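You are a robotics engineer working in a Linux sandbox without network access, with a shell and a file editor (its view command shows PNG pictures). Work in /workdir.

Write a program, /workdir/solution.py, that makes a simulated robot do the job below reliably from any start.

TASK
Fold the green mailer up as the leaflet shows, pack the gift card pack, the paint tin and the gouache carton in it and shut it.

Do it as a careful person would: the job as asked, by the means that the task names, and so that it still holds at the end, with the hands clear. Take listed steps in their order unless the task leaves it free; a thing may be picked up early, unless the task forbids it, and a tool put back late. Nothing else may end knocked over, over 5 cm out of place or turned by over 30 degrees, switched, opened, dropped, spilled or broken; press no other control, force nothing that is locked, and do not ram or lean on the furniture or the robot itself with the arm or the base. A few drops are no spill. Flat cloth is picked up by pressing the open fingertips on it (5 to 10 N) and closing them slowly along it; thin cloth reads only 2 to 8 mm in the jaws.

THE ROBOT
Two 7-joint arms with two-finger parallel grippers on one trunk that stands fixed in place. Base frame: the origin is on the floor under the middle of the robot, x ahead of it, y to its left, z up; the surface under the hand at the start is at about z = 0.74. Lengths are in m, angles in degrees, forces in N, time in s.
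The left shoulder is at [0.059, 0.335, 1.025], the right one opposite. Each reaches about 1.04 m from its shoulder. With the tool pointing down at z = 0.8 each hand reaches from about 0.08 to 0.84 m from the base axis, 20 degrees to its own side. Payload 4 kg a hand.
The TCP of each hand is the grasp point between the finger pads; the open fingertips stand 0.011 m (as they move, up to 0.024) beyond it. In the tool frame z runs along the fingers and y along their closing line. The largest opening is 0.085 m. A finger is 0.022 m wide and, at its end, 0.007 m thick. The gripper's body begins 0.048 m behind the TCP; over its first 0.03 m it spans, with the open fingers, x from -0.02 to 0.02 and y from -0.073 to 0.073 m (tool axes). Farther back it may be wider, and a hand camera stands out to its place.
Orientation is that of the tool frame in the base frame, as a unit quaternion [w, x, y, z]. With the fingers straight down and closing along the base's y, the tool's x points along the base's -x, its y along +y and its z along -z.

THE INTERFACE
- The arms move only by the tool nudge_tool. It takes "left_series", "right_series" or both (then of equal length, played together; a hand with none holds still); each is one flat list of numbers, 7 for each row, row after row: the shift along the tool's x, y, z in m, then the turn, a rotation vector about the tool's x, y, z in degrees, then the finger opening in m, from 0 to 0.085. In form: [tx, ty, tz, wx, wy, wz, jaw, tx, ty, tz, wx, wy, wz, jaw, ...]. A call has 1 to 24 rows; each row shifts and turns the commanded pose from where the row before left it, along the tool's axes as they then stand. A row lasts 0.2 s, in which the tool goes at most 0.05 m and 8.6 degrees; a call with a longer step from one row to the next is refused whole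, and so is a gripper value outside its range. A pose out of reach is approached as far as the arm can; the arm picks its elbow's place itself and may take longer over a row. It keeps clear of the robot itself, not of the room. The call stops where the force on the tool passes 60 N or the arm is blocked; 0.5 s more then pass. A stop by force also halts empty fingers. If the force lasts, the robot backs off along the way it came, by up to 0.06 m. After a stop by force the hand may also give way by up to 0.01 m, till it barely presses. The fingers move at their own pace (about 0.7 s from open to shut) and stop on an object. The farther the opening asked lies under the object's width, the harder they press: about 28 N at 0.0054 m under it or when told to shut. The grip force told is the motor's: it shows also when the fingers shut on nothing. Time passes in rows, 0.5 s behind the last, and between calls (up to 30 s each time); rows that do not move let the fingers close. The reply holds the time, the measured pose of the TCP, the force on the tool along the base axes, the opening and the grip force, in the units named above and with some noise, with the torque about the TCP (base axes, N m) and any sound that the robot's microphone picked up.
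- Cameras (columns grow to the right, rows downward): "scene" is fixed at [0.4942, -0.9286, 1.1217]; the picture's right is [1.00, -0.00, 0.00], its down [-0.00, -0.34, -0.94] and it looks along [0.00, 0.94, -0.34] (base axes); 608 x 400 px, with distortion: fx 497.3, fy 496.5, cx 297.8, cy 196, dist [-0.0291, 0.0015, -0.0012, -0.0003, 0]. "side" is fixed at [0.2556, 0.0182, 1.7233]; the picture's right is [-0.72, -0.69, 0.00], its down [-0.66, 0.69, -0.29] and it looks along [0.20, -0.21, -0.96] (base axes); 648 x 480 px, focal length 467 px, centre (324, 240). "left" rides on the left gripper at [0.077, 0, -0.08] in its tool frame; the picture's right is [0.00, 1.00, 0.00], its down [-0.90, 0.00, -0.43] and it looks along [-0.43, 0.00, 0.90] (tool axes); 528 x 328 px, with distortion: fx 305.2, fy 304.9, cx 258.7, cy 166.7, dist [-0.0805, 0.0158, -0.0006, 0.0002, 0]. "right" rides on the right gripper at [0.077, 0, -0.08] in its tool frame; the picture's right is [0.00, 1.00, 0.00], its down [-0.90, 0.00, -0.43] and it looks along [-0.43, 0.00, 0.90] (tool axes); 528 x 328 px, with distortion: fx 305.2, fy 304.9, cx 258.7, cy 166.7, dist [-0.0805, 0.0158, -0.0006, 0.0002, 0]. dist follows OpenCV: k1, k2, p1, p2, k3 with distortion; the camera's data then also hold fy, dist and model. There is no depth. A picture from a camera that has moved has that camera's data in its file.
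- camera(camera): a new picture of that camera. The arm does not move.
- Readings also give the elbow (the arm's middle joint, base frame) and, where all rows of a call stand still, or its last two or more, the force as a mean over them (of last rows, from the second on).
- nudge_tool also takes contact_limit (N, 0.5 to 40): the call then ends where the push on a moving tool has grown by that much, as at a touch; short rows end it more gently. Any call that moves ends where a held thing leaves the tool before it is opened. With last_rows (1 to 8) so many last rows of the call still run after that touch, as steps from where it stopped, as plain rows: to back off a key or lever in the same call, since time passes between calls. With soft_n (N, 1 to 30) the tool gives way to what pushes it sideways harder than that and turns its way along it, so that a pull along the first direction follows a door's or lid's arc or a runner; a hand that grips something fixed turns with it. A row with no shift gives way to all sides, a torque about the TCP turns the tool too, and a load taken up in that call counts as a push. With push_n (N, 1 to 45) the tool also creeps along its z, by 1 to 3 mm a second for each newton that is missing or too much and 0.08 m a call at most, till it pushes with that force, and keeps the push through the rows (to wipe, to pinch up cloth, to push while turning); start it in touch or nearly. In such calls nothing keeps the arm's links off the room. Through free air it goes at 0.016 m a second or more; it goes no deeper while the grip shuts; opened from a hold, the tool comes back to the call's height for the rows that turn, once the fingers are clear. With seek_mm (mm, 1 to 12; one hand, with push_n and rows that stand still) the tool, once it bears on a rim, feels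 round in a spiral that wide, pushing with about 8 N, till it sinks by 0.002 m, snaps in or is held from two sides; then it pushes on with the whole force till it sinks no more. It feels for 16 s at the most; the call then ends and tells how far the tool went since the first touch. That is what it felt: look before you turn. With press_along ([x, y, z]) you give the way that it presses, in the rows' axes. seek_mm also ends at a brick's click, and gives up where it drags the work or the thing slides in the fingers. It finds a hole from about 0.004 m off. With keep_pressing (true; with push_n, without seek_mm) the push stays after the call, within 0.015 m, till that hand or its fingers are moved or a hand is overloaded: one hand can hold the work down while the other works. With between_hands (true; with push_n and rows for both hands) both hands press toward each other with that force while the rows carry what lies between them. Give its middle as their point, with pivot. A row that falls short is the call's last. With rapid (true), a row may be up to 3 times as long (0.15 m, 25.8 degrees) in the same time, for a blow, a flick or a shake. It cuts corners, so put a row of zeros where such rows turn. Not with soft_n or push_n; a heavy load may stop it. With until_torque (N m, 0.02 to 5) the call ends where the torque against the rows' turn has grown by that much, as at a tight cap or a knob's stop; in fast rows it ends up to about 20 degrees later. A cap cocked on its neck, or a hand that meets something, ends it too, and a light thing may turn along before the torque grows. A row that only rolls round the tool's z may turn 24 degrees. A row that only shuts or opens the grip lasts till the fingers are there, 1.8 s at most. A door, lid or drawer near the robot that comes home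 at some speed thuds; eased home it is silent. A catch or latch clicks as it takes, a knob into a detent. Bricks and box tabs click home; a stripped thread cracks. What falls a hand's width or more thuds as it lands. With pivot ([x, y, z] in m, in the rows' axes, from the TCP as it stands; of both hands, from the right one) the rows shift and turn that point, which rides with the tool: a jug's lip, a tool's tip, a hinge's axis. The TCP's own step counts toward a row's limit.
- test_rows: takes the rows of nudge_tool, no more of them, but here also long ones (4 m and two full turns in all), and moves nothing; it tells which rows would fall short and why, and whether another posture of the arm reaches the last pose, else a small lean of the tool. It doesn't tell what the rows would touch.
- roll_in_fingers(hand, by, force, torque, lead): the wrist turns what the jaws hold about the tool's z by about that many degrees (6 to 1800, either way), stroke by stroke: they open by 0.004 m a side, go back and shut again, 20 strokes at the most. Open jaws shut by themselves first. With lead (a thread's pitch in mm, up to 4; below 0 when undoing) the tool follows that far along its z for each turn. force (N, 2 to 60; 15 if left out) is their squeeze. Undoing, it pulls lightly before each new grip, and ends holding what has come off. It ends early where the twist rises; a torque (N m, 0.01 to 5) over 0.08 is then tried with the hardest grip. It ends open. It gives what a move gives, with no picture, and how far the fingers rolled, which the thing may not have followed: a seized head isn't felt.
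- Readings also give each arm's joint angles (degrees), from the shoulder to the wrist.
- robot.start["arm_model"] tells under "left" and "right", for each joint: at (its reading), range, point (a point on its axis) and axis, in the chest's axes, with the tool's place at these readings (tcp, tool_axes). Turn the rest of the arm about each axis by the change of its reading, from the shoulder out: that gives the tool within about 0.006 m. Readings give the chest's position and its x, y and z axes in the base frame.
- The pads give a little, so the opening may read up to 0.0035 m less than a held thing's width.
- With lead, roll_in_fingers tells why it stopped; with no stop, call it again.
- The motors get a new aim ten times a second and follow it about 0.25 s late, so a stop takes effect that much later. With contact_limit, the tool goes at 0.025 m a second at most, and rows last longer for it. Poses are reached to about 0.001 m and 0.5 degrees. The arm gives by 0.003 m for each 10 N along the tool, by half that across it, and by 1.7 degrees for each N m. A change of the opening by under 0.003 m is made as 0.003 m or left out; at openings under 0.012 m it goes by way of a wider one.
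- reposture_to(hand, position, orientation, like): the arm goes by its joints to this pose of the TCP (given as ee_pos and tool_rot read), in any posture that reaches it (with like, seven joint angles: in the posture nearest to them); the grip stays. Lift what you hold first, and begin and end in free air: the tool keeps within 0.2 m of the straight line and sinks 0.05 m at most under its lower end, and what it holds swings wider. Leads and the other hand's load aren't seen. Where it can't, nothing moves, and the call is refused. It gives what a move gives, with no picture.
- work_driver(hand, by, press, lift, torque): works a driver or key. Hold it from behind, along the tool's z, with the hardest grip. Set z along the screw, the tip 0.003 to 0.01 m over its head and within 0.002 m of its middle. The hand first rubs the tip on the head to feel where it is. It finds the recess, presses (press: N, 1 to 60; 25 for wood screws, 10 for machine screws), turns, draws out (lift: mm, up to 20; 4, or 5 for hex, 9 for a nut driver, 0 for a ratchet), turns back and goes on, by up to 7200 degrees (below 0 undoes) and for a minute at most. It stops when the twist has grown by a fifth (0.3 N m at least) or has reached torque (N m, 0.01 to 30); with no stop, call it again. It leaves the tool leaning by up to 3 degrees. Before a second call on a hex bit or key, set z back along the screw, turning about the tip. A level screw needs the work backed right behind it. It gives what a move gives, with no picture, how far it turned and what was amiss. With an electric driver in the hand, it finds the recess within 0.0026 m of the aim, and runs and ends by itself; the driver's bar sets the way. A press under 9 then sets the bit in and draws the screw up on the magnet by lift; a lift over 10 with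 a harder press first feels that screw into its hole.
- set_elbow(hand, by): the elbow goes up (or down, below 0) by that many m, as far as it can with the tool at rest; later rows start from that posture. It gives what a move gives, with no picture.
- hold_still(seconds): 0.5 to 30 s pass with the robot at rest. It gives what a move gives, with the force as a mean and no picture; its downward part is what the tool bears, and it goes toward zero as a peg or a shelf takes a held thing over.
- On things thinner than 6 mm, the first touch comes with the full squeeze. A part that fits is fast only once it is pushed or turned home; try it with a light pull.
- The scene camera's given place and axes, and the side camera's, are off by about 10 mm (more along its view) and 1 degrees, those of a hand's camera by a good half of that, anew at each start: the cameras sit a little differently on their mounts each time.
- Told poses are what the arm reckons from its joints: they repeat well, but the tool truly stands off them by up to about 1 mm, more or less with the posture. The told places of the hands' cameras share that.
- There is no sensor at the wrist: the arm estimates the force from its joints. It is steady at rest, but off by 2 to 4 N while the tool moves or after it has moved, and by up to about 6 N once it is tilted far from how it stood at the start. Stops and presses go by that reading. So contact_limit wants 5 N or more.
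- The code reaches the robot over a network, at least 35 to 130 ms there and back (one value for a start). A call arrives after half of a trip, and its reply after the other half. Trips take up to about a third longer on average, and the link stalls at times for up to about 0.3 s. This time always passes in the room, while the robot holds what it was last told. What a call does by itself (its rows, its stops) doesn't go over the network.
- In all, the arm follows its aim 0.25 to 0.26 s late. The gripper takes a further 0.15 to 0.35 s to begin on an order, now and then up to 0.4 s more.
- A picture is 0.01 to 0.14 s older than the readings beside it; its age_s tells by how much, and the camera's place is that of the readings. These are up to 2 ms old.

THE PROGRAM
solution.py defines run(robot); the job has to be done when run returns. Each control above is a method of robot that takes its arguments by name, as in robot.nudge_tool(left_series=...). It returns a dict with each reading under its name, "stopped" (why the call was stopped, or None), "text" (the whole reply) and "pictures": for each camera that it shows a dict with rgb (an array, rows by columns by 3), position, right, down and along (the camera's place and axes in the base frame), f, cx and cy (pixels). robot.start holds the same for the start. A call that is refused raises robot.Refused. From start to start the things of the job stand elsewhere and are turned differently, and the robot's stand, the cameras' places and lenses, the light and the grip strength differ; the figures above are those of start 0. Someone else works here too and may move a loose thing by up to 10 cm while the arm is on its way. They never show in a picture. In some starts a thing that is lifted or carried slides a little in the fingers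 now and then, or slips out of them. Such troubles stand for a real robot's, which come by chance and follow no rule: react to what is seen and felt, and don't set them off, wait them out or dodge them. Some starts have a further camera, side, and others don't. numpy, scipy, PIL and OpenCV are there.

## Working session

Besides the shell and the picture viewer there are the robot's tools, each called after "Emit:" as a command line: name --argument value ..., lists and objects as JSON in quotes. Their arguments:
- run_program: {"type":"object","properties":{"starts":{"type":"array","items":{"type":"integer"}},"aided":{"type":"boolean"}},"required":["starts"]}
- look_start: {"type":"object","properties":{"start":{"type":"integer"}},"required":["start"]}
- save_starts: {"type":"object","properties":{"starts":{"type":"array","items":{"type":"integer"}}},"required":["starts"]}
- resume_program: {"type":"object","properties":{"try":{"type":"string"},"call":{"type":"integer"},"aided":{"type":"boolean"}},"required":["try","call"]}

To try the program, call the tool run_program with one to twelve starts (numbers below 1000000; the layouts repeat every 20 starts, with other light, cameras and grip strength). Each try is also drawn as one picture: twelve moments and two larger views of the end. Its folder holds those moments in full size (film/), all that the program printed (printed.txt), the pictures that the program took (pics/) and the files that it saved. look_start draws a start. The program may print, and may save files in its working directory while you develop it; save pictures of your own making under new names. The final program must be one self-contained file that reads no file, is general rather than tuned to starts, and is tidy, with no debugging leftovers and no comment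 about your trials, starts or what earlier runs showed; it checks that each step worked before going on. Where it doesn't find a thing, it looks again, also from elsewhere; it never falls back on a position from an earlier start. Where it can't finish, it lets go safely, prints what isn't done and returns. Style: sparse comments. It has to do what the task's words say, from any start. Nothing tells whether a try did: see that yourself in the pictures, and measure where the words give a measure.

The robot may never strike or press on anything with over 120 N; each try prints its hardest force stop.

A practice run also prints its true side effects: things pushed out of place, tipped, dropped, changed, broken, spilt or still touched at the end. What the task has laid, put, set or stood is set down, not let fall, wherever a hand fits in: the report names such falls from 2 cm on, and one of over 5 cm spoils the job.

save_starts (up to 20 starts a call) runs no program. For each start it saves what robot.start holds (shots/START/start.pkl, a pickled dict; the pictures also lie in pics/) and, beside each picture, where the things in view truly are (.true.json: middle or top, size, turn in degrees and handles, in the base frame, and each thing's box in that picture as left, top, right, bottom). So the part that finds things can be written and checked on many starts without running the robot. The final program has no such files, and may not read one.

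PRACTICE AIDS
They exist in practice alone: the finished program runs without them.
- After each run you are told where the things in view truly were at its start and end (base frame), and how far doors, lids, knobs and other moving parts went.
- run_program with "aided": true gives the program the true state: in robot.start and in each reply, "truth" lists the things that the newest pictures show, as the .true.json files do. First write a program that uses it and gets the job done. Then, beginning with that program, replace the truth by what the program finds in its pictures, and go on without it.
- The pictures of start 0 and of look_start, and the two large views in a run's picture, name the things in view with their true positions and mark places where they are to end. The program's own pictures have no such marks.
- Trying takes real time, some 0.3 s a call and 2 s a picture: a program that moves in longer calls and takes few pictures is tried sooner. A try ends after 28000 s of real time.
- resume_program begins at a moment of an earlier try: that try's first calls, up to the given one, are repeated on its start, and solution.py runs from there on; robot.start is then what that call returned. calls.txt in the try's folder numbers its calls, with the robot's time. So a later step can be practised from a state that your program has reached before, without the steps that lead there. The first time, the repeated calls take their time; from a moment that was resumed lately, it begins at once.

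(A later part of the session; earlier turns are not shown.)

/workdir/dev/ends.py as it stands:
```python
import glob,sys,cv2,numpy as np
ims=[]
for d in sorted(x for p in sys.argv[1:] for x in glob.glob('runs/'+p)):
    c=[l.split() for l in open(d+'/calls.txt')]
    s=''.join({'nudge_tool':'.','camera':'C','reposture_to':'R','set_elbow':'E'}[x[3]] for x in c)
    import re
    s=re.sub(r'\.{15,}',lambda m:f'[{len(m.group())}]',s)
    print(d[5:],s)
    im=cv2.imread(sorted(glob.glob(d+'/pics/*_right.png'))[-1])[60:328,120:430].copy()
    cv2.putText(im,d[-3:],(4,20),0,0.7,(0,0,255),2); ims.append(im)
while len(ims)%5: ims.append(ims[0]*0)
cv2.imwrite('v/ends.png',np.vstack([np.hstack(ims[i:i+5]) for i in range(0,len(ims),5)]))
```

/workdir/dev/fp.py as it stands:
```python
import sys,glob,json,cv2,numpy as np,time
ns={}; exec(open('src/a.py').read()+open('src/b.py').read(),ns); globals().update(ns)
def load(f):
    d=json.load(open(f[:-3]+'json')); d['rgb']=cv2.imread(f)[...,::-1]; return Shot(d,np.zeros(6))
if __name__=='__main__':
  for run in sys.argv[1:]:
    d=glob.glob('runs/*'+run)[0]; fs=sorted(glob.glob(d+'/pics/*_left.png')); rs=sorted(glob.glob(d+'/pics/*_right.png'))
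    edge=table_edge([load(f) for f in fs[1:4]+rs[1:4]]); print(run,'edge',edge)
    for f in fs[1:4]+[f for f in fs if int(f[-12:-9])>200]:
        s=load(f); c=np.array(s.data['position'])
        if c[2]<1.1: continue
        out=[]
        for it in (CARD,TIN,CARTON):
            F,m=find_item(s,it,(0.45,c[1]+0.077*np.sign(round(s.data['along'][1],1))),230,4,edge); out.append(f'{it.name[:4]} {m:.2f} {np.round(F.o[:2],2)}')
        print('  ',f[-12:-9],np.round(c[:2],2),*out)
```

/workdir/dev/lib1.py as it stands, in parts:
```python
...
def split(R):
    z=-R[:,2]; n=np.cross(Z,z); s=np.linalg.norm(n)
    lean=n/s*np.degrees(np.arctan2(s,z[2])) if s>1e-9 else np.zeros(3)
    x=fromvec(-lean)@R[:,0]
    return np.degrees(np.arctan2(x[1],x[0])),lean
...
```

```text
truly, at the start (base frame, m): green mailer middle [0.416, -0.098, 0.741], turned -71.0 degrees; gift card pack middle [0.486, 0.291, 0.752], turned -78.0 degrees; green mailer inside top [0.42, -0.096, 0.743], turned -71.0 degrees; paint tin middle [0.398, 0.269, 0.752], turned -73.0 degrees; gouache carton middle [0.566, 0.311, 0.753], turned -74.0 degrees; green mailer right back ear middle [0.531, -0.173, 0.741], turned to 0.0 degrees (shut 90.0, open 0.0); green mailer back wall middle [0.497, -0.07, 0.741], turned to -0.0 degrees (shut 90.0, open 0.0); green mailer right lid wing middle [0.609, -0.137, 0.741], turned to 0.0 degrees (shut 90.0, open 0.0); green mailer right outer wall middle [0.455, -0.211, 0.741], turned to -0.0 degrees (shut 90.0, open 0.0); green mailer right wall top middle [0.466, -0.244, 0.741], turned to 0.0 degrees (shut 90.0, open 0.0); green mailer lid middle [0.576, -0.042, 0.741], turned to -0.0 degrees (shut 90.0, open 0.0); green mailer right inner wall middle [0.478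, -0.276, 0.741], turned to 0.0 degrees (shut 90.0, open 0.0); green mailer right front ear middle [0.372, -0.228, 0.741], turned to -0.0 degrees (shut 90.0, open 0.0); green mailer tuck flap middle [0.652, -0.016, 0.741], turned to -0.0 degrees (shut 90.0, open 0.0); green mailer front wall middle [0.335, -0.125, 0.741], turned to 0.0 degrees (shut 90.0, open 0.0); goods tray middle [0.481, 0.29, 0.745], turned -76.0 degrees
truly, at the end (base frame, m): green mailer middle [0.42, -0.207, 0.741], turned -90.0 degrees; gift card pack middle [0.418, -0.23, 0.751], turned -180.0 degrees; green mailer inside top [0.424, -0.207, 0.743], turned -90.0 degrees; paint tin middle [0.421, -0.236, 0.767], turned 180.0 degrees; gouache carton middle [0.422, -0.172, 0.752], turned 180.0 degrees; green mailer left wall top middle [0.42, -0.122, 0.805], turned to 90.1 degrees (shut 90.0, open 0.0); green mailer left outer wall middle [0.42, -0.118, 0.773], turned to 89.6 degrees (shut 90.0, open 0.0); green mailer left lid wing middle [0.421, -0.133, 0.779], turned to 98.0 degrees (shut 90.0, open 0.0); green mailer left inner wall middle [0.42, -0.125, 0.774], turned to 89.3 degrees (shut 90.0, open 0.0); green mailer left front ear middle [0.389, -0.122, 0.772], turned to 89.5 degrees (shut 90.0, open 0.0); green mailer right wall top middle [0.421, -0.292, 0.805], turned to 89.8 degrees (shut 90.0, open 0.0); green mailer left back ear middle [0.449, -0.121, 0.771], turned to 89.5 degrees (shut 90.0, open 0.0); green mailer right front ear middle [0.39, -0.292, 0.772], turned to 89.5 degrees (shut 90.0, open 0.0); green mailer right outer wall middle [0.421, -0.295, 0.773], turned to 89.6 degrees (shut 90.0, open 0.0); green mailer right lid wing middle [0.422, -0.28, 0.779], turned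 to 98.5 degrees (shut 90.0, open 0.0); green mailer right inner wall middle [0.421, -0.288, 0.774], turned to 89.5 degrees (shut 90.0, open 0.0)
truly, parts that move: green mailer right back ear turns from 90 (shut) to 0 (open) degrees: 0 at the start, -77 to 153.7 on the way, 89.5 at the end; green mailer back wall turns from 90 (shut) to 0 (open) degrees: -0 at the start, -0 to 162.1 on the way, 91.2 at the end; green mailer right lid wing turns from 90 (shut) to 0 (open) degrees: 0 at the start, 0 to 171.5 on the way, 98.5 at the end; green mailer right outer wall turns from 90 (shut) to 0 (open) degrees: -0 at the start, -0 to 90.4 on the way, 89.6 at the end; green mailer right wall top turns from 90 (shut) to 0 (open) degrees: 0 at the start, 0 to 98.8 on the way, 89.8 at the end; green mailer lid turns from 90 (shut) to 0 (open) degrees: -0 at the start, -59.5 to 91.3 on the way, 91.3 at the end; green mailer right inner wall turns from 90 (shut) to 0 (open) degrees: 0 at the start, 0 to 110 on the way, 89.5 at the end; green mailer right front ear turns from 90 (shut) to 0 (open) degrees: -0 at the start, -0 to 155.2 on the way, 89.5 at the end
The mailer is folded, packed and shut.

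start 139: the program ran to its end; ended at 569 s after 310 calls; force stops 0; side effects: none; picture: runs/080_start139/film.png
truly, at the start (base frame, m): green mailer middle [0.437, -0.144, 0.741], turned -130.0 degrees; gift card pack middle [0.486, 0.19, 0.752], turned -78.0 degrees; green mailer inside top [0.441, -0.147, 0.743], turned -130.0 degrees; paint tin middle [0.399, 0.169, 0.752], turned -73.0 degrees; gouache carton middle [0.567, 0.209, 0.753], turned -74.0 degrees; green mailer left back ear middle [0.572, -0.115, 0.741], turned to 0.0 degrees (shut 90.0, open 0.0); green mailer back wall middle [0.503, -0.199, 0.741], turned to -0.0 degrees (shut 90.0, open 0.0); green mailer left outer wall middle [0.514, -0.052, 0.741], turned to -0.0 degrees (shut 90.0, open 0.0); green mailer left lid wing middle [0.632, -0.176, 0.741], turned to 0.0 degrees (shut 90.0, open 0.0); green mailer left wall top middle [0.537, -0.026, 0.741], turned to 0.0 degrees (shut 90.0, open 0.0); green mailer lid middle [0.568, -0.253, 0.741], turned to -0.0 degrees (shut 90.0, open 0.0); green mailer left inner wall middle [0.559, 0.001, 0.741], turned to 0.0 degrees (shut 90.0, open 0.0); green mailer left front ear middle [0.443, -0.007, 0.741], turned to -0.0 degrees (shut 90.0, open 0.0); green mailer front wall middle [0.372, -0.09, 0.741], turned to 0.0 degrees (shut 90.0, open 0.0); green mailer right back ear middle [0.432, -0.282, 0.741], turned to 0.0 degrees (shut 90.0, open 0.0); green mailer right outer wall middle [0.361, -0.237, 0.741], turned to -0.0 degrees (shut 90.0, open 0.0)
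truly, at the end (base frame, m): green mailer middle [0.419, -0.209, 0.741], turned -90.0 degrees; gift card pack middle [0.421, -0.232, 0.751], turned -179.0 degrees; green mailer inside top [0.423, -0.208, 0.743], turned -90.0 degrees; paint tin middle [0.423, -0.238, 0.767], turned 180.0 degrees; gouache carton middle [0.42, -0.174, 0.752], turned -179.0 degrees; green mailer left wall top middle [0.419, -0.123, 0.804], turned to 91.7 degrees (shut 90.0, open 0.0); green mailer left outer wall middle [0.419, -0.12, 0.773], turned to 89.6 degrees (shut 90.0, open 0.0); green mailer right wall top middle [0.42, -0.294, 0.804], turned to 92.5 degrees (shut 90.0, open 0.0); green mailer left lid wing middle [0.42, -0.135, 0.779], turned to 98.3 degrees (shut 90.0, open 0.0); green mailer left inner wall middle [0.419, -0.127, 0.773], turned to 87.6 degrees (shut 90.0, open 0.0); green mailer left front ear middle [0.388, -0.124, 0.772], turned to 89.5 degrees (shut 90.0, open 0.0); green mailer left back ear middle [0.448, -0.123, 0.771], turned to 89.5 degrees (shut 90.0, open 0.0); green mailer right front ear middle [0.39, -0.294, 0.772], turned to 89.5 degrees (shut 90.0, open 0.0); green mailer right outer wall middle [0.42, -0.297, 0.773], turned to 89.6 degrees (shut 90.0, open 0.0); green mailer right lid wing middle [0.421, -0.282, 0.779], turned to 97.5 degrees (shut 90.0, open 0.0); green mailer right inner wall middle [0.42, -0.29, 0.773], turned to 86.8 degrees (shut 90.0, open 0.0)
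truly, parts that move: green mailer left back ear turns from 90 (shut) to 0 (open) degrees: 0 at the start, -76.8 to 155.3 on the way, 89.5 at the end; green mailer back wall turns from 90 (shut) to 0 (open) degrees: -0 at the start, -0 to 162 on the way, 91 at the end; green mailer left outer wall turns from 90 (shut) to 0 (open) degrees: -0 at the start, -0 to 90.4 on the way, 89.6 at the end; green mailer left lid wing turns from 90 (shut) to 0 (open) degrees: 0 at the start, 0 to 172 on the way, 98.3 at the end; green mailer left wall top turns from 90 (shut) to 0 (open) degrees: 0 at the start, 0 to 99.6 on the way, 91.7 at the end; green mailer lid turns from 90 (shut) to 0 (open) degrees: -0 at the start, -59.7 to 91.5 on the way, 91.4 at the end; green mailer left inner wall turns from 90 (shut) to 0 (open) degrees: 0 at the start, 0 to 110 on the way, 87.6 at the end; green mailer left front ear turns from 90 (shut) to 0 (open) degrees: -0 at the start, -0 to 157 on the way, 89.5 at the end
The mailer is folded, packed and shut.
```

```bash
cd /workdir && cmp solution.py solution_078.py && python3 dev/ends.py '080*' && cat dev/fp5.py && cat runs/080_start134/printed.txt && tail -90 runs/080_start134/calls.txt | cut -c1-170
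```

```text
080_start130 RR.CC..CC..CC.CC.CC.....CC..CC[27]C[141]C.CC.C...C.C.C....C.C.....C...C.C.C....C.C.....C...C.C.C....C.C.....C..C.C..C[20]CC...CC
080_start131 RR.CC..CC..CC.CC.CC.....CC.CC.....CC..CC[27]C[125]C.CC.C...C.C.C....C.C.....C...C.C.C..C.C....C.C.....C...C.C.C....C.C.....C..C.C..C[21]CC...CC
080_start132 RR.CC..CC..CC.CC.CC.....CC..CC[27]C[137]C.CC.C...C.C.C....C.C.....C...C.C.C....C.C.....C...C.C.C....C.C.....C..C.C..C[20]CC...CC
080_start133 RR.CC..CC..CC.CC.CC......CC..CC[27]C[139]C.CC.C...C.C.C....C.C.....C...C.C.C....C.C.....C...C.C.C....C.C.....C..C.C..C[20]CC...CC
080_start134 RR.CC..CC..CC.CC.CC......CC.CC.....CC..CC[27]C[140]C.CC.C...C.C.C....C.C.....C...C.C.C....C.C.....C...C.C.C....C.C.....C..C.C..C[20]CC...CC
080_start135 RR.CC..CC..CC.CC.CC......CC..CC[27]C[133]C.CC.C...C.C.C....C.C.....C...C.C.C....C.C.....C...C.C.C....C.C.....C..C.C..C[20]CC...CC
080_start136 RR.CC..CC..CC.CC.CC.....CC.CC.....CC..CC[27]C[139]C.CC.C...C.C.C....C.C.....C...C.C.C....C.C.....C...C.C.C....C.C.....C..C.C..C[20]CC...CC
080_start137 RR.CC..CC..CC.CC.CC.....CC.CC.....CC..CC[27]C[139]C.CC.C...C.C.C....C.C.....C...C.C.C....C.C.....C...C.C.C....C.C.....C..C.C..C[21]CC...CC
080_start138 RR.CC..CC..CC.CC.CC.....CC..CC[27]C[136]C.CC.C...C.C.C....C.C.....C...C.C.C....C.C.....C...C.C.C....C.C.....C..C.C..C[21]CC...CC
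080_start139 RR.CC..CC..CC.CC.CC.....CC.CC.....CC..CC[27]C[129]C.CC.C...C.C.C....C.C.....C...C.C.C..C..C.C....C.C.....C...C.C.C....C.C.....C..C.C..C[21]CC...CC
import sys; sys.path.insert(0,'dev')
from fp import *
for run in sys.argv[1:]:
    d=glob.glob('runs/*'+run)[0]; fs=sorted(glob.glob(d+'/pics/*_left.png')); print(run)
    for f in [f for f in fs if int(f[-12:-9])>180]:
        s=load(f); c=np.array(s.data['position']); a=np.array(s.data['along']); p=c+a*(c[2]-0.75)/0.9
        if c[1]<-0.1: continue
        out=[]
        for it in (CARD,TIN,CARTON):
            F,m=find_item(s,it,(0.45,p[1]) if c[2]>1.1 else p,230 if c[2]>1.1 else 120,4,0.26)
            out.append(f'{it.name[:4]} {m:.2f}'+(f'@{F.o[0]:.3f},{F.o[1]:.3f},{F.yaw}' if m>0.3 else ''))
        print(' ',f[-12:-9],f'z{c[2]:.2f}',*out)
The mailer is folded, packed and shut.
224 430.4 s nudge_tool
225 431.9 s nudge_tool
226 432.7 s nudge_tool
227 435.6 s nudge_tool
228 435.7 s camera
229 438.2 s nudge_tool
230 438.2 s camera
231 441.2 s nudge_tool
232 443.6 s nudge_tool
233 445.2 s nudge_tool
234 446.1 s nudge_tool
235 447.3 s nudge_tool
236 447.3 s camera
237 450.3 s nudge_tool
238 451.8 s nudge_tool
239 455.7 s nudge_tool
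240 455.8 s camera
241 458.0 s nudge_tool
242 458.1 s camera
243 459.7 s nudge_tool
244 459.7 s camera
245 461.9 s nudge_tool
246 463.6 s nudge_tool
247 464.4 s nudge_tool
248 467.6 s nudge_tool
249 467.6 s camera
250 470.1 s nudge_tool
251 470.2 s camera
252 472.5 s nudge_tool
253 474.7 s nudge_tool
254 476.6 s nudge_tool
255 477.6 s nudge_tool
256 478.7 s nudge_tool
257 478.8 s camera
258 481.7 s nudge_tool
259 483.3 s nudge_tool
260 486.4 s nudge_tool
261 486.5 s camera
262 489.7 s nudge_tool
263 489.7 s camera
264 491.2 s nudge_tool
265 491.2 s camera
266 493.5 s nudge_tool
267 495.0 s nudge_tool
268 496.5 s nudge_tool
269 500.4 s nudge_tool
270 500.4 s camera
271 502.4 s nudge_tool
272 502.5 s camera
273 505.4 s nudge_tool
274 506.7 s nudge_tool
275 508.2 s nudge_tool
276 509.2 s nudge_tool
277 510.3 s nudge_tool
278 510.4 s camera
279 513.1 s nudge_tool
280 514.1 s nudge_tool
281 514.1 s camera
282 515.1 s nudge_tool
283 515.3 s camera
284 520.7 s nudge_tool
285 522.8 s nudge_tool
286 522.8 s camera
287 526.0 s nudge_tool
288 530.5 s nudge_tool
289 532.0 s nudge_tool
290 533.4 s nudge_tool
291 535.3 s nudge_tool
292 540.7 s nudge_tool
293 542.6 s nudge_tool
294 544.0 s nudge_tool
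295 545.1 s nudge_tool
296 546.1 s nudge_tool
297 547.0 s nudge_tool
298 547.8 s nudge_tool
299 548.5 s nudge_tool
300 549.9 s nudge_tool
301 550.8 s nudge_tool
302 551.8 s nudge_tool
303 552.7 s nudge_tool
304 555.7 s nudge_tool
305 557.6 s nudge_tool
306 559.4 s nudge_tool
307 559.4 s camera
308 559.5 s camera
309 560.5 s nudge_tool
310 561.6 s nudge_tool
311 562.6 s nudge_tool
312 562.6 s camera
313 562.7 s camera
```

View /workdir/v/ends.png

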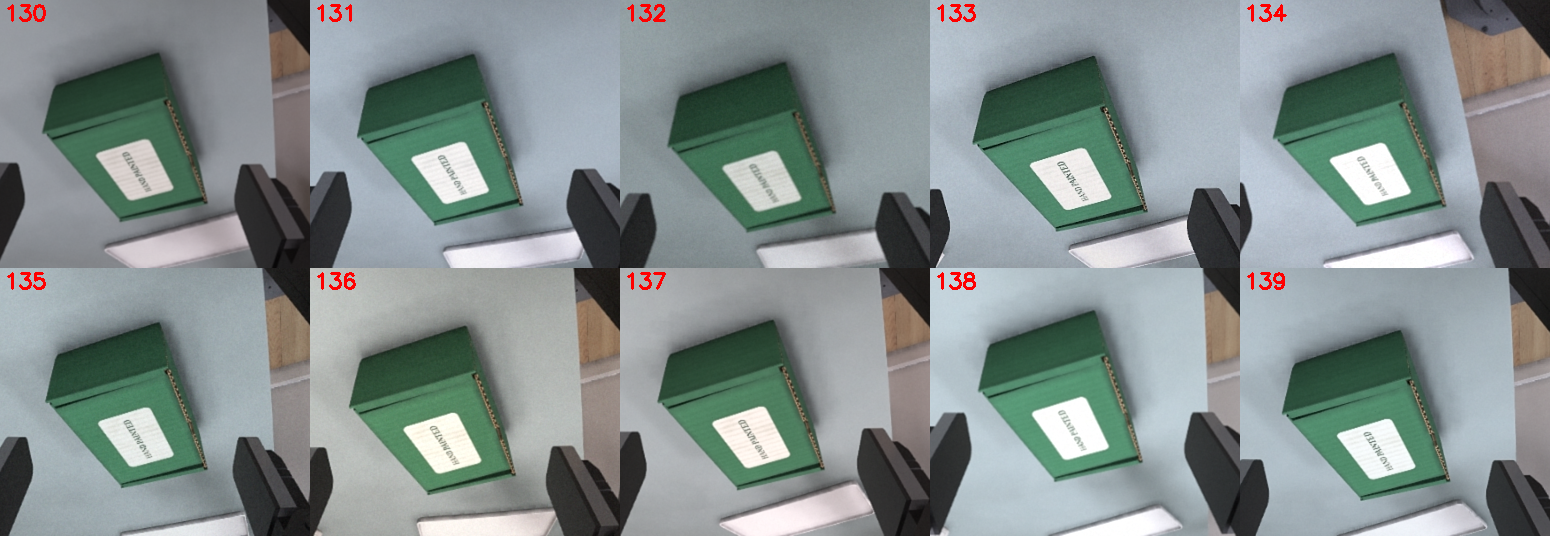

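```bash
cd /workdir && grep -n "def " src/d.py && sed -n '/def find_good/,/def shut_lid/p' src/d.py | head -260; ls runs/080_start134 runs/080_start134/pics | tail -40
```

```text
8:def hands(B):
13:def touching(B, p, normal, az, lean, toward):
19:def front_grip(B, wall=90, tilt=0):
25:def side_chain(outer, inner, s):
31:def around(item, F, above=0, spare=-4):
37:    def __init__(self, robot):
43:    def survey(self):
66:    def sight(self, model, eyes, least):
74:    def unmoved(self, model, eyes, least, mm, degrees):
78:    def sight_blank(self):
89:    def slide_route(self, goal):
93:        def cost(way):
102:    def slide_to_edge(self):
106:        def tips(F, z):
127:    def raise_front(self):
131:        def hook(angle, gap, dip=11, jaw=70):
156:    def holds(self, hand, low=1.5, high=5):
159:    def let_go(self, hand):
165:    def carry(self, hand, x, y, yaw, **others):
173:    def bend_back(self):
177:        def pin(z, out=0):
192:    def overbend_back(self):
198:        def push(angle, lean, r=54):
213:    def raise_back(self):
227:    def fold_ear(self, B, end):
231:        def tip(angle, gap=0):
241:    def roll_side(self, B, lifted):
246:        def lead(outer, inner, s, lean, jaw=0):
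250:        def fork(outer, inner, s, r):
267:    def lock_side(self, B, v):
271:        def astride(z, jaw):
295:    def right_side(self):
307:    def left_side(self):
318:    def pinch_front(self, B):
321:        def at(z, jaw):
331:    def swing_panel(self, hand, fork, jaw, top, rest):
341:    def fold_wing(self, B):
344:        def fork(angle, jaw):
351:    def fold_flap(self, B):
352:        def fork(angle, jaw):
359:    def crease_wing(self, B):
363:        def at(u, behind, jaw=38):
376:    def fold_lid_parts(self):
395:    def lid_parts(self):
410:    def watch(self, u=150, v=-45, z=175):
413:    def box_at_home(self):
416:    def sight_box(self):
424:    def shift_box(self, place):
432:    def bring_home(self):
441:    def outside(self, F):
445:    def spot(self, item, near, span, floor, least):
454:    def sightings(self, item):
466:    def in_box(self, F):
469:    def over(self, item, u, v, floor, spare=-4):
472:    def grips(self, item):
475:    def grasp(self, item, F, spare):
490:    def approach(self, item, F):
500:    def drag(self, item, F, shift):
508:    def pick(self, item):
527:    def bring(self, *way, **how):
534:    def bring_over(self):
556:    def set_down(self):
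564:    def look_in(self, item):
574:    def leave_box(self, item):
577:    def on_seat(self, item, F):
580:    def reseat(self, item, F):
597:    def pack(self, item):
611:    def pack_all(self):
622:    def brace(self):
626:        def astride(z, jaw):
629:        def press(z):
647:    def unbrace(self):
653:    def close_lid(self):
657:        def lead(lid, flap, r, lean, gap=0):
662:        def press(lid, lean, jaw=62, gap=0):
681:    def lid_angle(self):
686:    def reopen(self, lid):
688:        def under(angle, u=40):
694:    def shut(self):
708:    def withdraw(self):
719:def run(robot):
276_left.json
276_left.png
281_left.json
281_left.png
283_left.json
283_left.png
285_left.json
285_left.png
290_right.json
290_right.png
292_right.json
292_right.png
298_left.json
298_left.png
303_left.json
303_left.png
305_left.json
305_left.png
307_left.json
307_left.png
312_right.json
312_right.png
314_right.json
314_right.png
321_left.json
321_left.png
324_right.json
324_right.png
326_right.json
326_right.png
329_right.json
329_right.png
351_right.json
351_right.png
352_right.json
352_right.png
356_right.json
356_right.png
357_right.json
357_right.png
```

```bash
cd /workdir && cat src/a.py | sed -n 1,140p; cat src/c.py
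```

```text
"""Folds the green mailer, packs the three goods in it and shuts it.

Places on the mailer are (u, v, z) in mm from the middle of its base: u to the right, v toward the lid.
"""
from collections import namedtuple

import cv2
import numpy as np
from scipy.ndimage import map_coordinates
from scipy.spatial.transform import Rotation

X, Y, Z = np.eye(3)
TABLE = 0.740
HANDS = ('left', 'right')
Pose = namedtuple('Pose', 'p R jaw')


class Trouble(Exception):
    pass


class Unseen(Trouble):
    pass


# ---------------------------------------------------------------- geometry

def sind(a):
    return np.sin(np.radians(a))


def cosd(a):
    return np.cos(np.radians(a))


def wrap(a, lo=-180):
    return (a - lo) % 360 + lo


def unit(v):
    return np.asarray(v, float) / np.linalg.norm(v)


def fromvec(v):
    return Rotation.from_rotvec(np.radians(v)).as_matrix()


def tovec(R):
    return np.degrees(Rotation.from_matrix(R).as_rotvec())


def rot(axis, angle):
    return fromvec(unit(axis) * angle)


def down(az):
    """Tool axes with the fingers straight down and the tool's x at this azimuth."""
    return np.array([[cosd(az), sind(az), 0], [sind(az), -cosd(az), 0], [0, 0, -1.]])


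def azimuth_and_lean(R):
    n = np.cross(R[:, 2], Z)
    s = np.linalg.norm(n)
    lean = n / max(s, 1e-9) * np.degrees(np.arctan2(s, -R[2, 2]))
    x = fromvec(-lean) @ R[:, 0]
    return np.degrees(np.arctan2(x[1], x[0])), lean


def tip_reach(opening):
    """How far the fingertips stand beyond the TCP (m)."""
    return np.sqrt(0.0575 ** 2 - (opening / 2 - 0.0057) ** 2) - 0.033


def moved(pose, mm):
    return pose._replace(p=pose.p + np.asarray(mm, float) / 1000)


def drawn(pose, mm):
    return moved(pose, -pose.R[:, 2] * mm)


def jawed(pose, mm):
    return pose._replace(jaw=mm / 1000)


class Frame:
    """A place `floor` mm above the table. With side = -1 it is mirrored, so one motion serves both halves."""

    def __init__(self, x, y, yaw, side=1, floor=0):
        self.o, self.yaw, self.side, self.floor = np.array([x, y, TABLE + floor / 1000]), yaw, side, floor
        self.R = rot(Z, yaw) * [side, 1, 1]

    def mirrored(self, side):
        return Frame(*self.o[:2], self.yaw, side)

    def point(self, p):
        return self.o + np.asarray(p, float) @ self.R.T / 1000

    def local(self, p):
        return (p - self.o) @ self.R * 1000

    def tool(self, p, az, lean=0, toward=0, jaw=0, at=(0, 0, 0)):
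        """The pose with the fingertips (or the tool's point `at` from them) on p, the hand leaning toward an azimuth."""
        R = self.R @ rot((-sind(toward), cosd(toward), 0), lean) @ down(az)
        p = self.point(p) - R @ (Z * tip_reach(jaw / 1000) + np.array(at) / 1000)
        return Pose(p, R * [1, self.side, 1], jaw / 1000)

    def along(self, p, back, x, jaw):
        """The pose with the fingertips on p and the hand in the direction `back` from them."""
        z, x = -self.R @ back, self.R @ x
        return Pose(self.point(p) - z * tip_reach(jaw / 1000), np.array([x, np.cross(z, x), z]).T, jaw / 1000)

    def turn(self, pose, p, axis, angle):
        Q, c = self.R @ rot(axis, angle) @ self.R.T, self.point(p)
        return Pose(c + Q @ (pose.p - c), Q @ pose.R, pose.jaw)

    def carry(self, pose, other):
        Q = other.R @ self.R.T
        return Pose(other.o + Q @ (pose.p - self.o), Q @ pose.R, pose.jaw)

    def way_to(self, other):
        turn = wrap(other.yaw - self.yaw)
        n = 2 + int(max(abs(turn) / 6, np.linalg.norm(other.o - self.o) / 0.025))
        return [Frame(*(self.o + (other.o - self.o) * t)[:2], self.yaw + turn * t) for t in np.linspace(0, 1, n)]

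    def near(self, other, mm, degrees):
        return np.linalg.norm(other.o - self.o) < mm / 1000 and abs(wrap(other.yaw - self.yaw)) < degrees


def upright(x, y, z, az):
    return Pose(np.array([x, y, z]), down(az), 0.085)


# ---------------------------------------------------------------- the mailer's shape

THICK = 2.7
HINGE = THICK / 2
LID_HINGE = np.array([0, 54, 63 + HINGE])
LID_LENGTH = 104.5

# ---------------------------------------------------------------- moving

class Rig:
    """Moves the hands through absolute poses. Hands in `steady` are kept on their last aim meanwhile."""

    def __init__(self, robot):
        self.robot, self.last = robot, robot.start
        self.cmd = {h: self.pose(h) for h in HANDS}
        self.aim, self.rest, self.steady, self.clicks = dict(self.cmd), {}, set(), 0
        self.mounts = {h: np.zeros(6) for h in HANDS}

    def pose(self, hand):
        w, *xyz = self.last[hand + '_tool_rot']
        return Pose(np.array(self.last[hand + '_ee_pos'], float), Rotation.from_quat([*xyz, w]).as_matrix(),
                    float(np.clip(self.last[hand + '_grip_width'], 0, 0.085)))

    def opening(self, hand):
        return self.last[hand + '_grip_width'] * 1000

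    def force(self, hand):
        return np.array(self.last[hand + '_contact_force'], float)

    def look(self, *hands):
        return [Shot(self.robot.camera(camera=h)['pictures'][h], self.mounts[h]) for h in hands]

    def posture(self, hand, pose, joints):
        *xyz, w = Rotation.from_matrix(pose.R).as_quat().tolist()
        self.last = self.robot.reposture_to(hand=hand, position=pose.p.tolist(), orientation=[w, *xyz], like=joints)
        self.cmd[hand] = self.aim[hand] = self.pose(hand)

    def keep_elbow_in(self):
        """Raises the left elbow once it has sunk outward, where it might meet the room."""
        if self.last['left_joint angles'][2] < -55:
            self.last = self.robot.set_elbow(hand='left', by=0.06)
            self.cmd['left'] = self.pose('left')

    def turning(self, hand, a, b):
        """The size of the turn from a to b and its course; large ones go the way round that the wrist allows."""
        v = tovec(a.R.T @ b.R)
        if np.linalg.norm(v) < 50:
            return np.linalg.norm(v), lambda t: a.R @ fromvec(v * t)
        (az0, lean0), (az1, lean1) = azimuth_and_lean(a.R), azimuth_and_lean(b.R)
        wrist = self.last[hand + '_joint angles'][6]
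        az0 = wrap(az0, 140 - wrist if hand == 'left' else wrist - 155)
        az1 = wrap(az1, 140 if hand == 'left' else -170)
        size = abs(az1 - az0) + np.linalg.norm(lean1 - lean0)
        return size, lambda t: fromvec(lean0 + (lean1 - lean0) * t) @ down(az0 + (az1 - az0) * t)

    def rows(self, ways, step, turn):
        rows, now = [], {h: self.cmd[h] for h in ways}
        for i in range(max(map(len, ways.values()))):
            goal = {h: way[min(i, len(way) - 1)] for h, way in ways.items()}
            turns = {h: self.turning(h, now[h], goal[h]) for h in ways}
            n = max(np.ceil(max(np.linalg.norm(goal[h].p - now[h].p) * 1000 / step, turns[h][0] / turn, 1)) for h in ways)
            rows += [{h: Pose(now[h].p + (goal[h].p - now[h].p) * t, turns[h][1](t), goal[h].jaw) for h in ways}
                     for t in np.arange(1, n + 1) / n]
            now = goal
        return rows

    def series(self, hand, poses):
        """The poses as steps. The robot rounds these, so `cmd` follows the rounded ones."""
        numbers = []
        for b in poses:
            a = self.cmd[hand]
            shift, turn = np.round((b.p - a.p) @ a.R, 4), np.round(tovec(a.R.T @ b.R), 1)
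            self.cmd[hand] = Pose(a.p + a.R @ shift, a.R @ fromvec(turn), b.jaw)
            numbers += [*shift.tolist(), *turn.tolist(), float(b.jaw)]
        return numbers

    def go(self, step=40, turn=8, touch=None, **ways):
        """Plays the ways given by hand, at `step` mm a row. Returns why it stopped short, or None."""
        ways = {**{h: [self.aim[h]] for h in self.steady}, **{h: w if isinstance(w, list) else [w] for h, w in ways.items()}}
        self.aim.update({h: way[-1] for h, way in ways.items()})
        rows = self.rows(ways, step, turn)
        while rows:
            series = {h + '_series': self.series(h, [row[h] for row in rows[:24]]) for h in ways}
            self.last = self.robot.nudge_tool(**series, **({'contact_limit': touch} if touch else {}))
            self.clicks += self.last['text'].count('click')
            why = self.last['stopped'] or ('out of reach' if 'out of reach' in self.last['text'] else None)
            if why:
                i = np.argmin([sum(np.linalg.norm(row[h].p - self.pose(h).p) for h in ways) for row in rows[:24]])
                self.cmd.update({h: self.pose(h)._replace(jaw=rows[i][h].jaw) for h in ways})
                self.rest = {h: [row[h] for row in rows[i:]] for h in ways}
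                return why
            rows = rows[24:]
        return None

    def move(self, step=40, turn=8, **ways):
        """As go, but all the way: a panel that slides out from between the fingers is no reason to stop."""
        for _ in range(5):
            why = self.go(step, turn, **ways)
            if not why:
                return
            if 'left the tool' not in why:
                break
            ways = self.rest
        raise Trouble('a move fell short: ' + why)

    def wait(self, hand, seconds):
        self.move(**{hand: [self.aim[hand]] * max(1, int((seconds - 0.5) / 0.2))})
```

```bash
cd /workdir && sed -n 1,36p src/d.py; sed -n 408,760p src/d.py
```

```text
# ---------------------------------------------------------------- the job

HOME = (0.42, -0.21, -90)
ASIDE = (0.39, -0.275, -90)
TRAY, RIM = 4, 65


def hands(B):
    """The hand on the frame's +u side, and the other one."""
    return HANDS[::-B.side]


def touching(B, p, normal, az, lean, toward):
    """Shut fingertips laid against a panel whose middle plane goes through p."""
    R, n = B.tool(p, az, lean, toward).R, B.R @ normal
    return B.tool(p + normal * (HINGE + 10 * abs(R[:, 0] @ n) + 5 * abs(R[:, 1] @ n)), az, lean, toward)


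def front_grip(B, wall=90, tilt=0):
    """The left hand's hold on the front wall, that wall at an angle and the base tilted up about its back crease."""
    pose = B.turn(B.tool((-62, -54, HINGE + 36), 0), (0, -54, HINGE), X, 90 - wall)
    return B.turn(pose, (0, 54, HINGE), X, -tilt)


def side_chain(outer, inner, s):
    """The point s mm along the inner side wall, and that wall's outward normal, at the two walls' angles."""
    way = [np.array([cosd(a), 0, sind(a)]) for a in (outer, (outer + inner) / 2, inner)]
    return np.array([88, 0, HINGE]) + 63.3 * way[0] + 6.7 * way[1] + s * way[2], np.cross(Y, way[2])


def around(item, F, above=0, spare=-4):
    """The hand about an item that lies at F, or `above` that, open by `spare` more than its width."""
    return jawed(F.tool((0, 0, above + item.tall - 11), 0, jaw=item.width + max(spare, 0)), item.width + spare)


class Job:
    # -- packing

    def watch(self, u=150, v=-45, z=175):
        self.rig.move(right=[self.B.tool((u, v, z), -20, 18, -10, 85)] * 2)

    def box_at_home(self):
        return self.B.near(Frame(*HOME), 10, 5) and self.unmoved(OPEN_BOX, ['right'], 0.55, 6, 3)

    def sight_box(self):
        for place in ((150, -45, 175), (190, -90, 240), (140, -120, 300)):
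            self.watch(*place)
            B = self.sight(OPEN_BOX, ['right'], 0.65)
            if B:
                return B
        raise Trouble('the mailer is not to be seen')

    def shift_box(self, place):
        for _ in range(2):
            self.B = self.sight_box()
        self.pinch_front(self.B)
        self.carry('right', *place)
        self.let_go('right')
        self.watch()

    def bring_home(self):
        """Looks at the open mailer and, if it has been moved, carries it back."""
        self.watch()
        for _ in range(3):
            if self.box_at_home():
                return
            self.shift_box(HOME)
        raise Trouble('the mailer does not stay in its place')

    def outside(self, F):
        """How far (mm) F lies outside the mailer's walls."""
        return (np.abs(self.B.local(F.o)[:2]) - (89, 55)).max()

    def spot(self, item, near, span, floor, least):
        """Where the left camera sees the item, on the level `floor` or on top of the mailer's walls; else None."""
        shot = self.rig.look('left')[0]
        F, match = find_item(shot, item, near, span, floor, self.edge)
        perched, other = find_item(shot, item, self.B.o, 100, RIM, self.edge)
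        if other > match and abs(self.outside(perched)) < item.length / 2:
            F, match = perched, other
        return F if match > least else None

    def sightings(self, item):
        """Looks over the table for the item, from one place after another."""
        g = self.rig
        for x, y, az in 2 * [(0.45, 0.15, -90), (0.42, 0, 180), (0.42, 0.2, 180), (0.45, 0.3, 90), (0.42, -0.1, -90)]:
            g.move(left=moved(g.aim['left'], Z * max(0, 1050 - 1000 * g.aim['left'].p[2])))
            g.move(left=[upright(x, y, 1.05, az)] * 2)
            g.keep_elbow_in()
            F = self.spot(item, (0.45, y), 230, TRAY, 0.5)
            if F:
                yield F
        raise Unseen(f'the {item.name} is not to be seen')

    def in_box(self, F):
        return self.outside(F) < -5 and F.floor < RIM

    def over(self, item, u, v, floor, spare=-4):
        return around(item, Frame(*self.B.point((u, v, 0))[:2], self.B.yaw - 90), floor, spare)

    def grips(self, item):
        return abs(self.rig.opening('left') - item.width) < 2.6

    def grasp(self, item, F, spare):
        """Goes down about the item and grips it. `load` is then the item as it lies, flat or on its side."""
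        g = self.rig
        g.go(step=5, touch=8, left=around(item, F, 0, spare))
        short = max(0, 1000 * (g.pose('left').p - g.aim['left'].p)[2])
        if short > 5:
            return False
        for lying in (item, item._replace(width=item.tall, tall=item.width)):
            g.go(left=[around(lying, F, short, s) for s in (4, -4, -4)])
            if self.grips(lying):
                self.load = lying
                return True
        g.move(left=[jawed(g.cmd['left'], item.width + spare)] * 2)
        return False

    def approach(self, item, F):
        """Hovers over the item in two stages. Returns where it is seen, or None, and whether the hand is over it."""
        for above in (100, 30):
            self.rig.move(left=around(item, F, above, 24))
            seen = self.spot(item, F.o, 120, TRAY, 0.5 if item.colour or above > 50 else 0.3)
            if not seen or np.linalg.norm(seen.o - F.o) > 0.012:
                return seen, False
            F = seen if above > 50 else F
        return F, True

    def drag(self, item, F, shift):
        """Slides the item under the fingertips by `shift` (mm, in F), to make room for the fingers beside it."""
        g = self.rig
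        g.move(left=[F.tool((0, 0, item.tall + 60), 0)] * 3)
        g.go(step=3, touch=7, left=F.tool((0, 0, item.tall - 8), 0))
        g.move(step=5, left=moved(g.cmd['left'], F.R @ shift - Z))
        g.move(left=drawn(g.cmd['left'], 60))

    def pick(self, item):
        """Takes the item up from wherever it lies, unless it has fallen into the mailer: then returns its place."""
        g, F, sightings, shifts = self.rig, None, self.sightings(item), [0, 28, -56, 56]
        for _ in range(12):
            F = F or next(sightings)
            if self.in_box(F):
                return F
            if self.outside(F) < 70 and F.floor < RIM and not self.B.near(Frame(*ASIDE), 10, 5):
                g.move(left=upright(0.42, 0.05, 1.05, 180))
                self.shift_box(ASIDE)
            F, over_it = self.approach(item, F)
            if over_it and self.grasp(item, F, 18):
                return None
            g.move(left=drawn(g.cmd['left'], 50))
            shift = over_it and F.floor < RIM and shifts and shifts.pop(0)
            if shift:
                self.drag(item, F, shift * Y)
        raise Trouble(f'the {item.name} could not be picked up')

    def bring(self, *way, **how):
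        """Moves the load; False if it has slipped out."""
        self.rig.go(left=list(way), **how)
        if not self.grips(self.load):
            self.load = None
        return bool(self.load)

    def bring_over(self):
        """Takes the load past the lid's wing to above its seat, once the mailer is seen in its place."""
        item, parked = self.load, drawn(self.rig.cmd['left'], 35)
        (u, v, _), front, past = item.seat, 20 - item.length / 2, item.width / 2 - 62
        stations = (-190, -45, 45), (-165, front, 80), (past, front, 80), (past + 10, v, 80), (u, v, 80)
        for _ in range(3):
            way = [self.over(item, *p) for p in stations]
            if not (self.bring(parked) and self.bring(way[0])):
                return False
            if self.box_at_home():
                if not self.bring(*way[1:]):
                    return False
                if self.box_at_home():
                    return True
                if not self.bring(*way[::-1]):
                    return False
            parked = around(item, Frame(0.42, 0.12, -180), 45)
            if not self.bring(parked):
                return False
            self.bring_home()
        raise Trouble('the mailer does not stay in its place')

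    def set_down(self):
        g, item, (u, v, floor) = self.rig, self.load, self.load.seat
        seated = (self.bring(self.over(item, u, v, floor + 18), step=15, touch=15)
                  and self.bring(self.over(item, u, v, floor - 3), step=3, touch=7))
        g.move(left=[jawed(g.cmd['left'], item.width + 7)] * 3)
        self.load = None
        return seated

    def look_in(self, item):
        """Where the item lies in the mailer, or None."""
        g = self.rig
        u, _, z = self.B.local(g.cmd['left'].p)
        g.move(left=moved(g.cmd['left'], Z * max(0, 100 - z)))
        way = [(-190, -55, max(z, 100)), (-190, -55, 100), (-40, -55, 100)] if u < -100 or z > 150 else []
        g.move(left=[self.over(item, *p, 7) for p in way + [(item.seat[0], -30, 100)] * 2])
        F = self.spot(item, self.B.o, 70, item.seat[2], 0.45)
        return F if F and self.in_box(F) else None

    def leave_box(self, item):
        self.rig.move(left=[self.over(item, u, -55, 100, 7) for u in (-40, -190)])

    def on_seat(self, item, F):
        return F.near(Frame(*self.B.point(item.seat)[:2], self.B.yaw - 90, floor=F.floor), 9, 9)

    def reseat(self, item, F):
        """Sets an item that lies in the mailer down anew, or else draws it away from the walls. True if set down."""
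        g, (u, v, floor) = self.rig, item.seat
        place, azimuth = self.B.local(F.o)[:2], wrap(F.yaw - self.B.yaw)
        hand = np.abs(rot(Z, azimuth)[:2, 1]) * (item.width / 2 + 34 - floor / 2)
        if azimuth < 30 and (np.abs(place) + hand < (88, 60)).all():
            g.move(left=around(item, F, 80 - floor, 12))
            if self.grasp(item, F, 12):
                way = around(self.load, F, 25), self.over(self.load, u, v, floor + 25)
                return self.bring(*way, step=10) and self.set_down()
            g.move(left=drawn(g.cmd['left'], 60))
        tip = Frame(*self.B.point((*np.clip(place, (-50, -30), (50, 10)), 0))[:2], self.B.yaw - 90, floor=THICK)
        self.drag(item, tip, tip.R.T @ self.B.R @ (*np.clip((u, v) - place, -25, 25), 0))
        self.leave_box(item)
        self.bring_home()
        return False

    def pack(self, item):
        fixes = 3
        for _ in range(6):
            fallen = self.pick(item)
            laid = not fallen and self.bring_over() and self.set_down()
            F = self.look_in(item) or fallen
            while F and fixes and not (laid and self.on_seat(item, F)):
                laid, fixes = self.reseat(item, F), fixes - 1
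                F = self.look_in(item)
            self.leave_box(item)
            if laid or F:
                return
        raise Trouble(f'the {item.name} could not be packed')

    def pack_all(self):
        self.bring_home()
        try:
            self.pack(CARD)
        except Unseen:
            self.pack(CARD_FACE_DOWN)
        self.pack(TIN)
        self.pack(CARTON)

    # -- shutting

    def brace(self):
        """Pinches the left wall, which squares the mailer to the hand, then holds it down with one finger."""
        g = self.rig

        def astride(z, jaw):
            return self.B.mirrored(-1).tool((84.6, -10, z), 90, 20, -90, jaw)

        def press(z):
            return self.B.mirrored(-1).tool((85.5, -10, z), 90, 38, 0, 20, (0, -10, 0))

        for _ in range(3):
            self.bring_home()
            self.B = self.sight_box()
            g.move(left=[moved(astride(110, 30), self.B.R @ (-70, -30, 0)), astride(95, 30)])
            if self.box_at_home():
                g.move(step=10, left=[astride(48, jaw) for jaw in (30, 14, 0, 0)])
                pinched = self.holds('left', 7, 12)
                g.move(step=10, left=[astride(48, 20)] * 4 + [astride(80, 20), press(72)])
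                g.move(step=3, left=press(58))
                if pinched and g.pose('left').p[2] - g.aim['left'].p[2] > 0.003:
                    g.steady = {'left'}
                    return
            self.unbrace()
        raise Trouble('the mailer could not be held down')

    def unbrace(self):
        g = self.rig
        g.steady = set()
        g.move(step=15, left=moved(g.aim['left'], Z * 30))
        g.move(left=moved(g.aim['left'], self.B.R @ (-55, 0, 55)))

    def close_lid(self):
        """Leads the flap in and presses the lid down. Returns how far (mm) it stood proud under the finger."""
        g, B, jaw = self.rig, self.B, 45

        def lead(lid, flap, r, lean, gap=0):
            n, y = lid_way(lid + flap - 90), lid_way(90 - lean)
            p = LID_HINGE + LID_LENGTH * lid_way(lid) + r * lid_way(lid + flap)
            return B.tool(p + n * (HINGE + gap + 3.5 * abs(n @ y)) - y * (3.5 + jaw / 2), 0, lean, 90, jaw)

        def press(lid, lean, jaw=62, gap=0):
            p = LID_HINGE + 63 * lid_way(lid) + lid_way(lid - 90) * (HINGE + gap - 3) + lid_way(90 - lean) * jaw / 2
            return B.tool(p, 0, lean, 90, jaw)

        g.move(right=B.tool((150, 70, 235), 0, 10, 30, jaw))
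        g.move(right=[moved(lead(-27, 52, 36, 15, 20), Z * 45), lead(-27, 52, 36, 15, 14)])
        g.move(step=6, right=[lead(*w) for w in ((-27, 52, 36, 15), (-12, 58, 36, 10), (3, 64, 36, 5), (15, 71, 36, 1),
                                                  (25, 80, 36, -2), (35, 91, 36, -5))])
        for w in ((45, 105, 36, -6), (52, 117, 36, -8), (58, 115, 36, -13), (64, 110, 32, -15),
                  (70, 105, 25, -11), (75, 101, 18, -7)):
            g.move(step=6, right=lead(*w))
        g.move(step=4, right=[press(76, -7, 52), press(78, -6)])
        for w in ((85, -2), (90, 0), (94, 0)):
            g.move(step=4, right=press(*w))
        g.wait('right', 3)
        proud = (g.pose('right').p - press(90, 0).p)[2] * 1000
        g.move(step=8, right=press(90, 0, gap=50))
        return proud

    def lid_angle(self):
        self.watch()
        self.B = self.sight(SHUT_BOX, ['right'], 0.6) or self.B
        return best_angle(self.rig.look('right'), self.B, lambda a: box_panels(a - 30, 90 if a > 105 else 48)) - 30

    def reopen(self, lid):
        """Swings a lid whose flap has stayed outside back open."""
        def under(angle, u=40):
            return self.B.tool(LID_HINGE + 126 * lid_way(angle) + u * X, 90, 76)

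        self.rig.move(right=[moved(under(lid + 32, 150), Z * 60), under(lid + 32, 120)])
        self.rig.move(step=10, right=[under(a) for a in np.linspace(lid + 32, -35, 12)] + [under(15), under(15, 150)])

    def shut(self):
        for _ in range(3):
            self.brace()
            proud = self.close_lid()
            lid = self.lid_angle()
            if lid < 70:
                self.reopen(lid)
            self.unbrace()
            if proud < 2 and lid >= 80 and self.lid_angle() >= 80:
                return
            if lid >= 70:
                break
        raise Trouble('the lid does not stay shut')

    def withdraw(self):
        g = self.rig
        g.steady, g.cmd = set(), {h: g.pose(h)._replace(jaw=g.cmd[h].jaw) for h in HANDS}
        if self.load:
            g.go(step=5, touch=8, left=moved(g.cmd['left'], -Z * 100))
        for h in HANDS:
            pose = jawed(g.pose(h), min(85, g.opening(h) + 16))
            g.go(**{h: [pose] * 3})
            g.go(step=10, touch=20, **{h: drawn(pose, 80)})


def run(robot):
    job = Job(robot)
    steps = [('find the blank', job.survey),
             ('raise the front wall', job.raise_front),
             ('raise the back wall', job.raise_back),
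             ('roll the right side', job.right_side),
             ('roll the left side', job.left_side),
             ("fold the lid's wings and flap", job.lid_parts),
             ('pack the goods', job.pack_all),
             ('shut the lid', job.shut)]
    for i, (_, step) in enumerate(steps):
        try:
            step()
        except Exception as why:
            print(f'Stopped, as {why}. Not done:', '; '.join(name for name, _ in steps[i:]))
            job.withdraw()
            return
    print('The mailer is folded, packed and shut.')
```

```bash
cd /workdir && python3 - <<'E'
import glob,cv2,numpy as np,json
fs=sorted(glob.glob('runs/080_start134/pics/*.png'))[-16:-4]
ims=[]
for f in fs:
    im=cv2.imread(f); d=json.load(open(f[:-4]+'.json'))
    print(f[-14:],np.round(d['position'],3))
    cv2.putText(im,f.split('/')[-1][:-4],(4,20),0,0.7,(0,0,255),2); ims.append(cv2.resize(im,(396,246)))
cv2.imwrite('v/s134.png',np.vstack([np.hstack(ims[i:i+4]) for i in range(0,12,4)]))
E
python3 dev/fp5.py 080_start134; ls runs/080_start134; grep -n "Item\|CARTON\|^CARD\|^TIN" src/a.py src/b.py
```

```text
/290_right.png [ 0.344 -0.455  0.978]
/292_right.png [ 0.344 -0.456  0.979]
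s/298_left.png [ 0.314 -0.239  0.945]
s/303_left.png [0.452 0.072 1.13 ]
s/305_left.png [0.595 0.113 0.954]
s/307_left.png [0.601 0.116 0.883]
/312_right.png [ 0.344 -0.456  0.978]
/314_right.png [ 0.344 -0.456  0.978]
s/321_left.png [ 0.313 -0.178  0.951]
/324_right.png [ 0.344 -0.456  0.978]
/326_right.png [ 0.344 -0.456  0.978]
/329_right.png [ 0.344 -0.456  0.978]
080_start134
  251 z1.01 gift 0.71@0.299,-0.089,-176 pain 0.00 goua 0.11
  258 z1.13 gift 0.88@0.508,0.181,-86 pain 0.94@0.419,0.172,-82 goua 0.76@0.589,0.188,-84
  260 z0.94 gift 0.91@0.510,0.185,-88 pain 0.84@0.421,0.174,-80 goua 0.71@0.591,0.191,-84
  262 z0.87 gift 0.92@0.509,0.186,-86 pain 0.73@0.421,0.173,-80 goua 0.60@0.590,0.186,-94
  281 z1.13 gift 0.54@0.308,0.151,-184 pain 0.95@0.419,0.172,-82 goua 0.74@0.589,0.187,-84
  283 z0.94 gift 0.69@0.314,0.156,-182 pain 0.91@0.421,0.174,-82 goua 0.66@0.578,0.189,-84
  285 z0.87 gift 0.69@0.317,0.135,-152 pain 0.90@0.419,0.174,-82 goua 0.06
  303 z1.13 gift 0.54@0.307,0.158,-182 pain 0.64@0.298,0.083,-92 goua 0.71@0.589,0.188,-84
  305 z0.95 gift 0.00 pain 0.01 goua 0.88@0.591,0.191,-82
  307 z0.88 gift 0.00 pain 0.01 goua 0.89@0.593,0.191,-82
calls.txt
film
film.png
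pics
printed.txt
solution.py
src/b.py:180:Item = namedtuple('Item', 'name length width tall seat patch colour')
src/b.py:181:CARD = Item('gift card pack', 85, 54, 16, (20, 2, THICK), (24, 54),
src/b.py:183:TIN = Item('paint tin', 72, 50, 17, (29, 2, THICK + 16), (72, 50),
src/b.py:185:CARTON = Item('gouache carton', 92, 26, 19, (-32, 2, THICK), (92, 26),
src/b.py:187:CARD_FACE_DOWN = CARD._replace(patch=(85, 54), colour=None)
```

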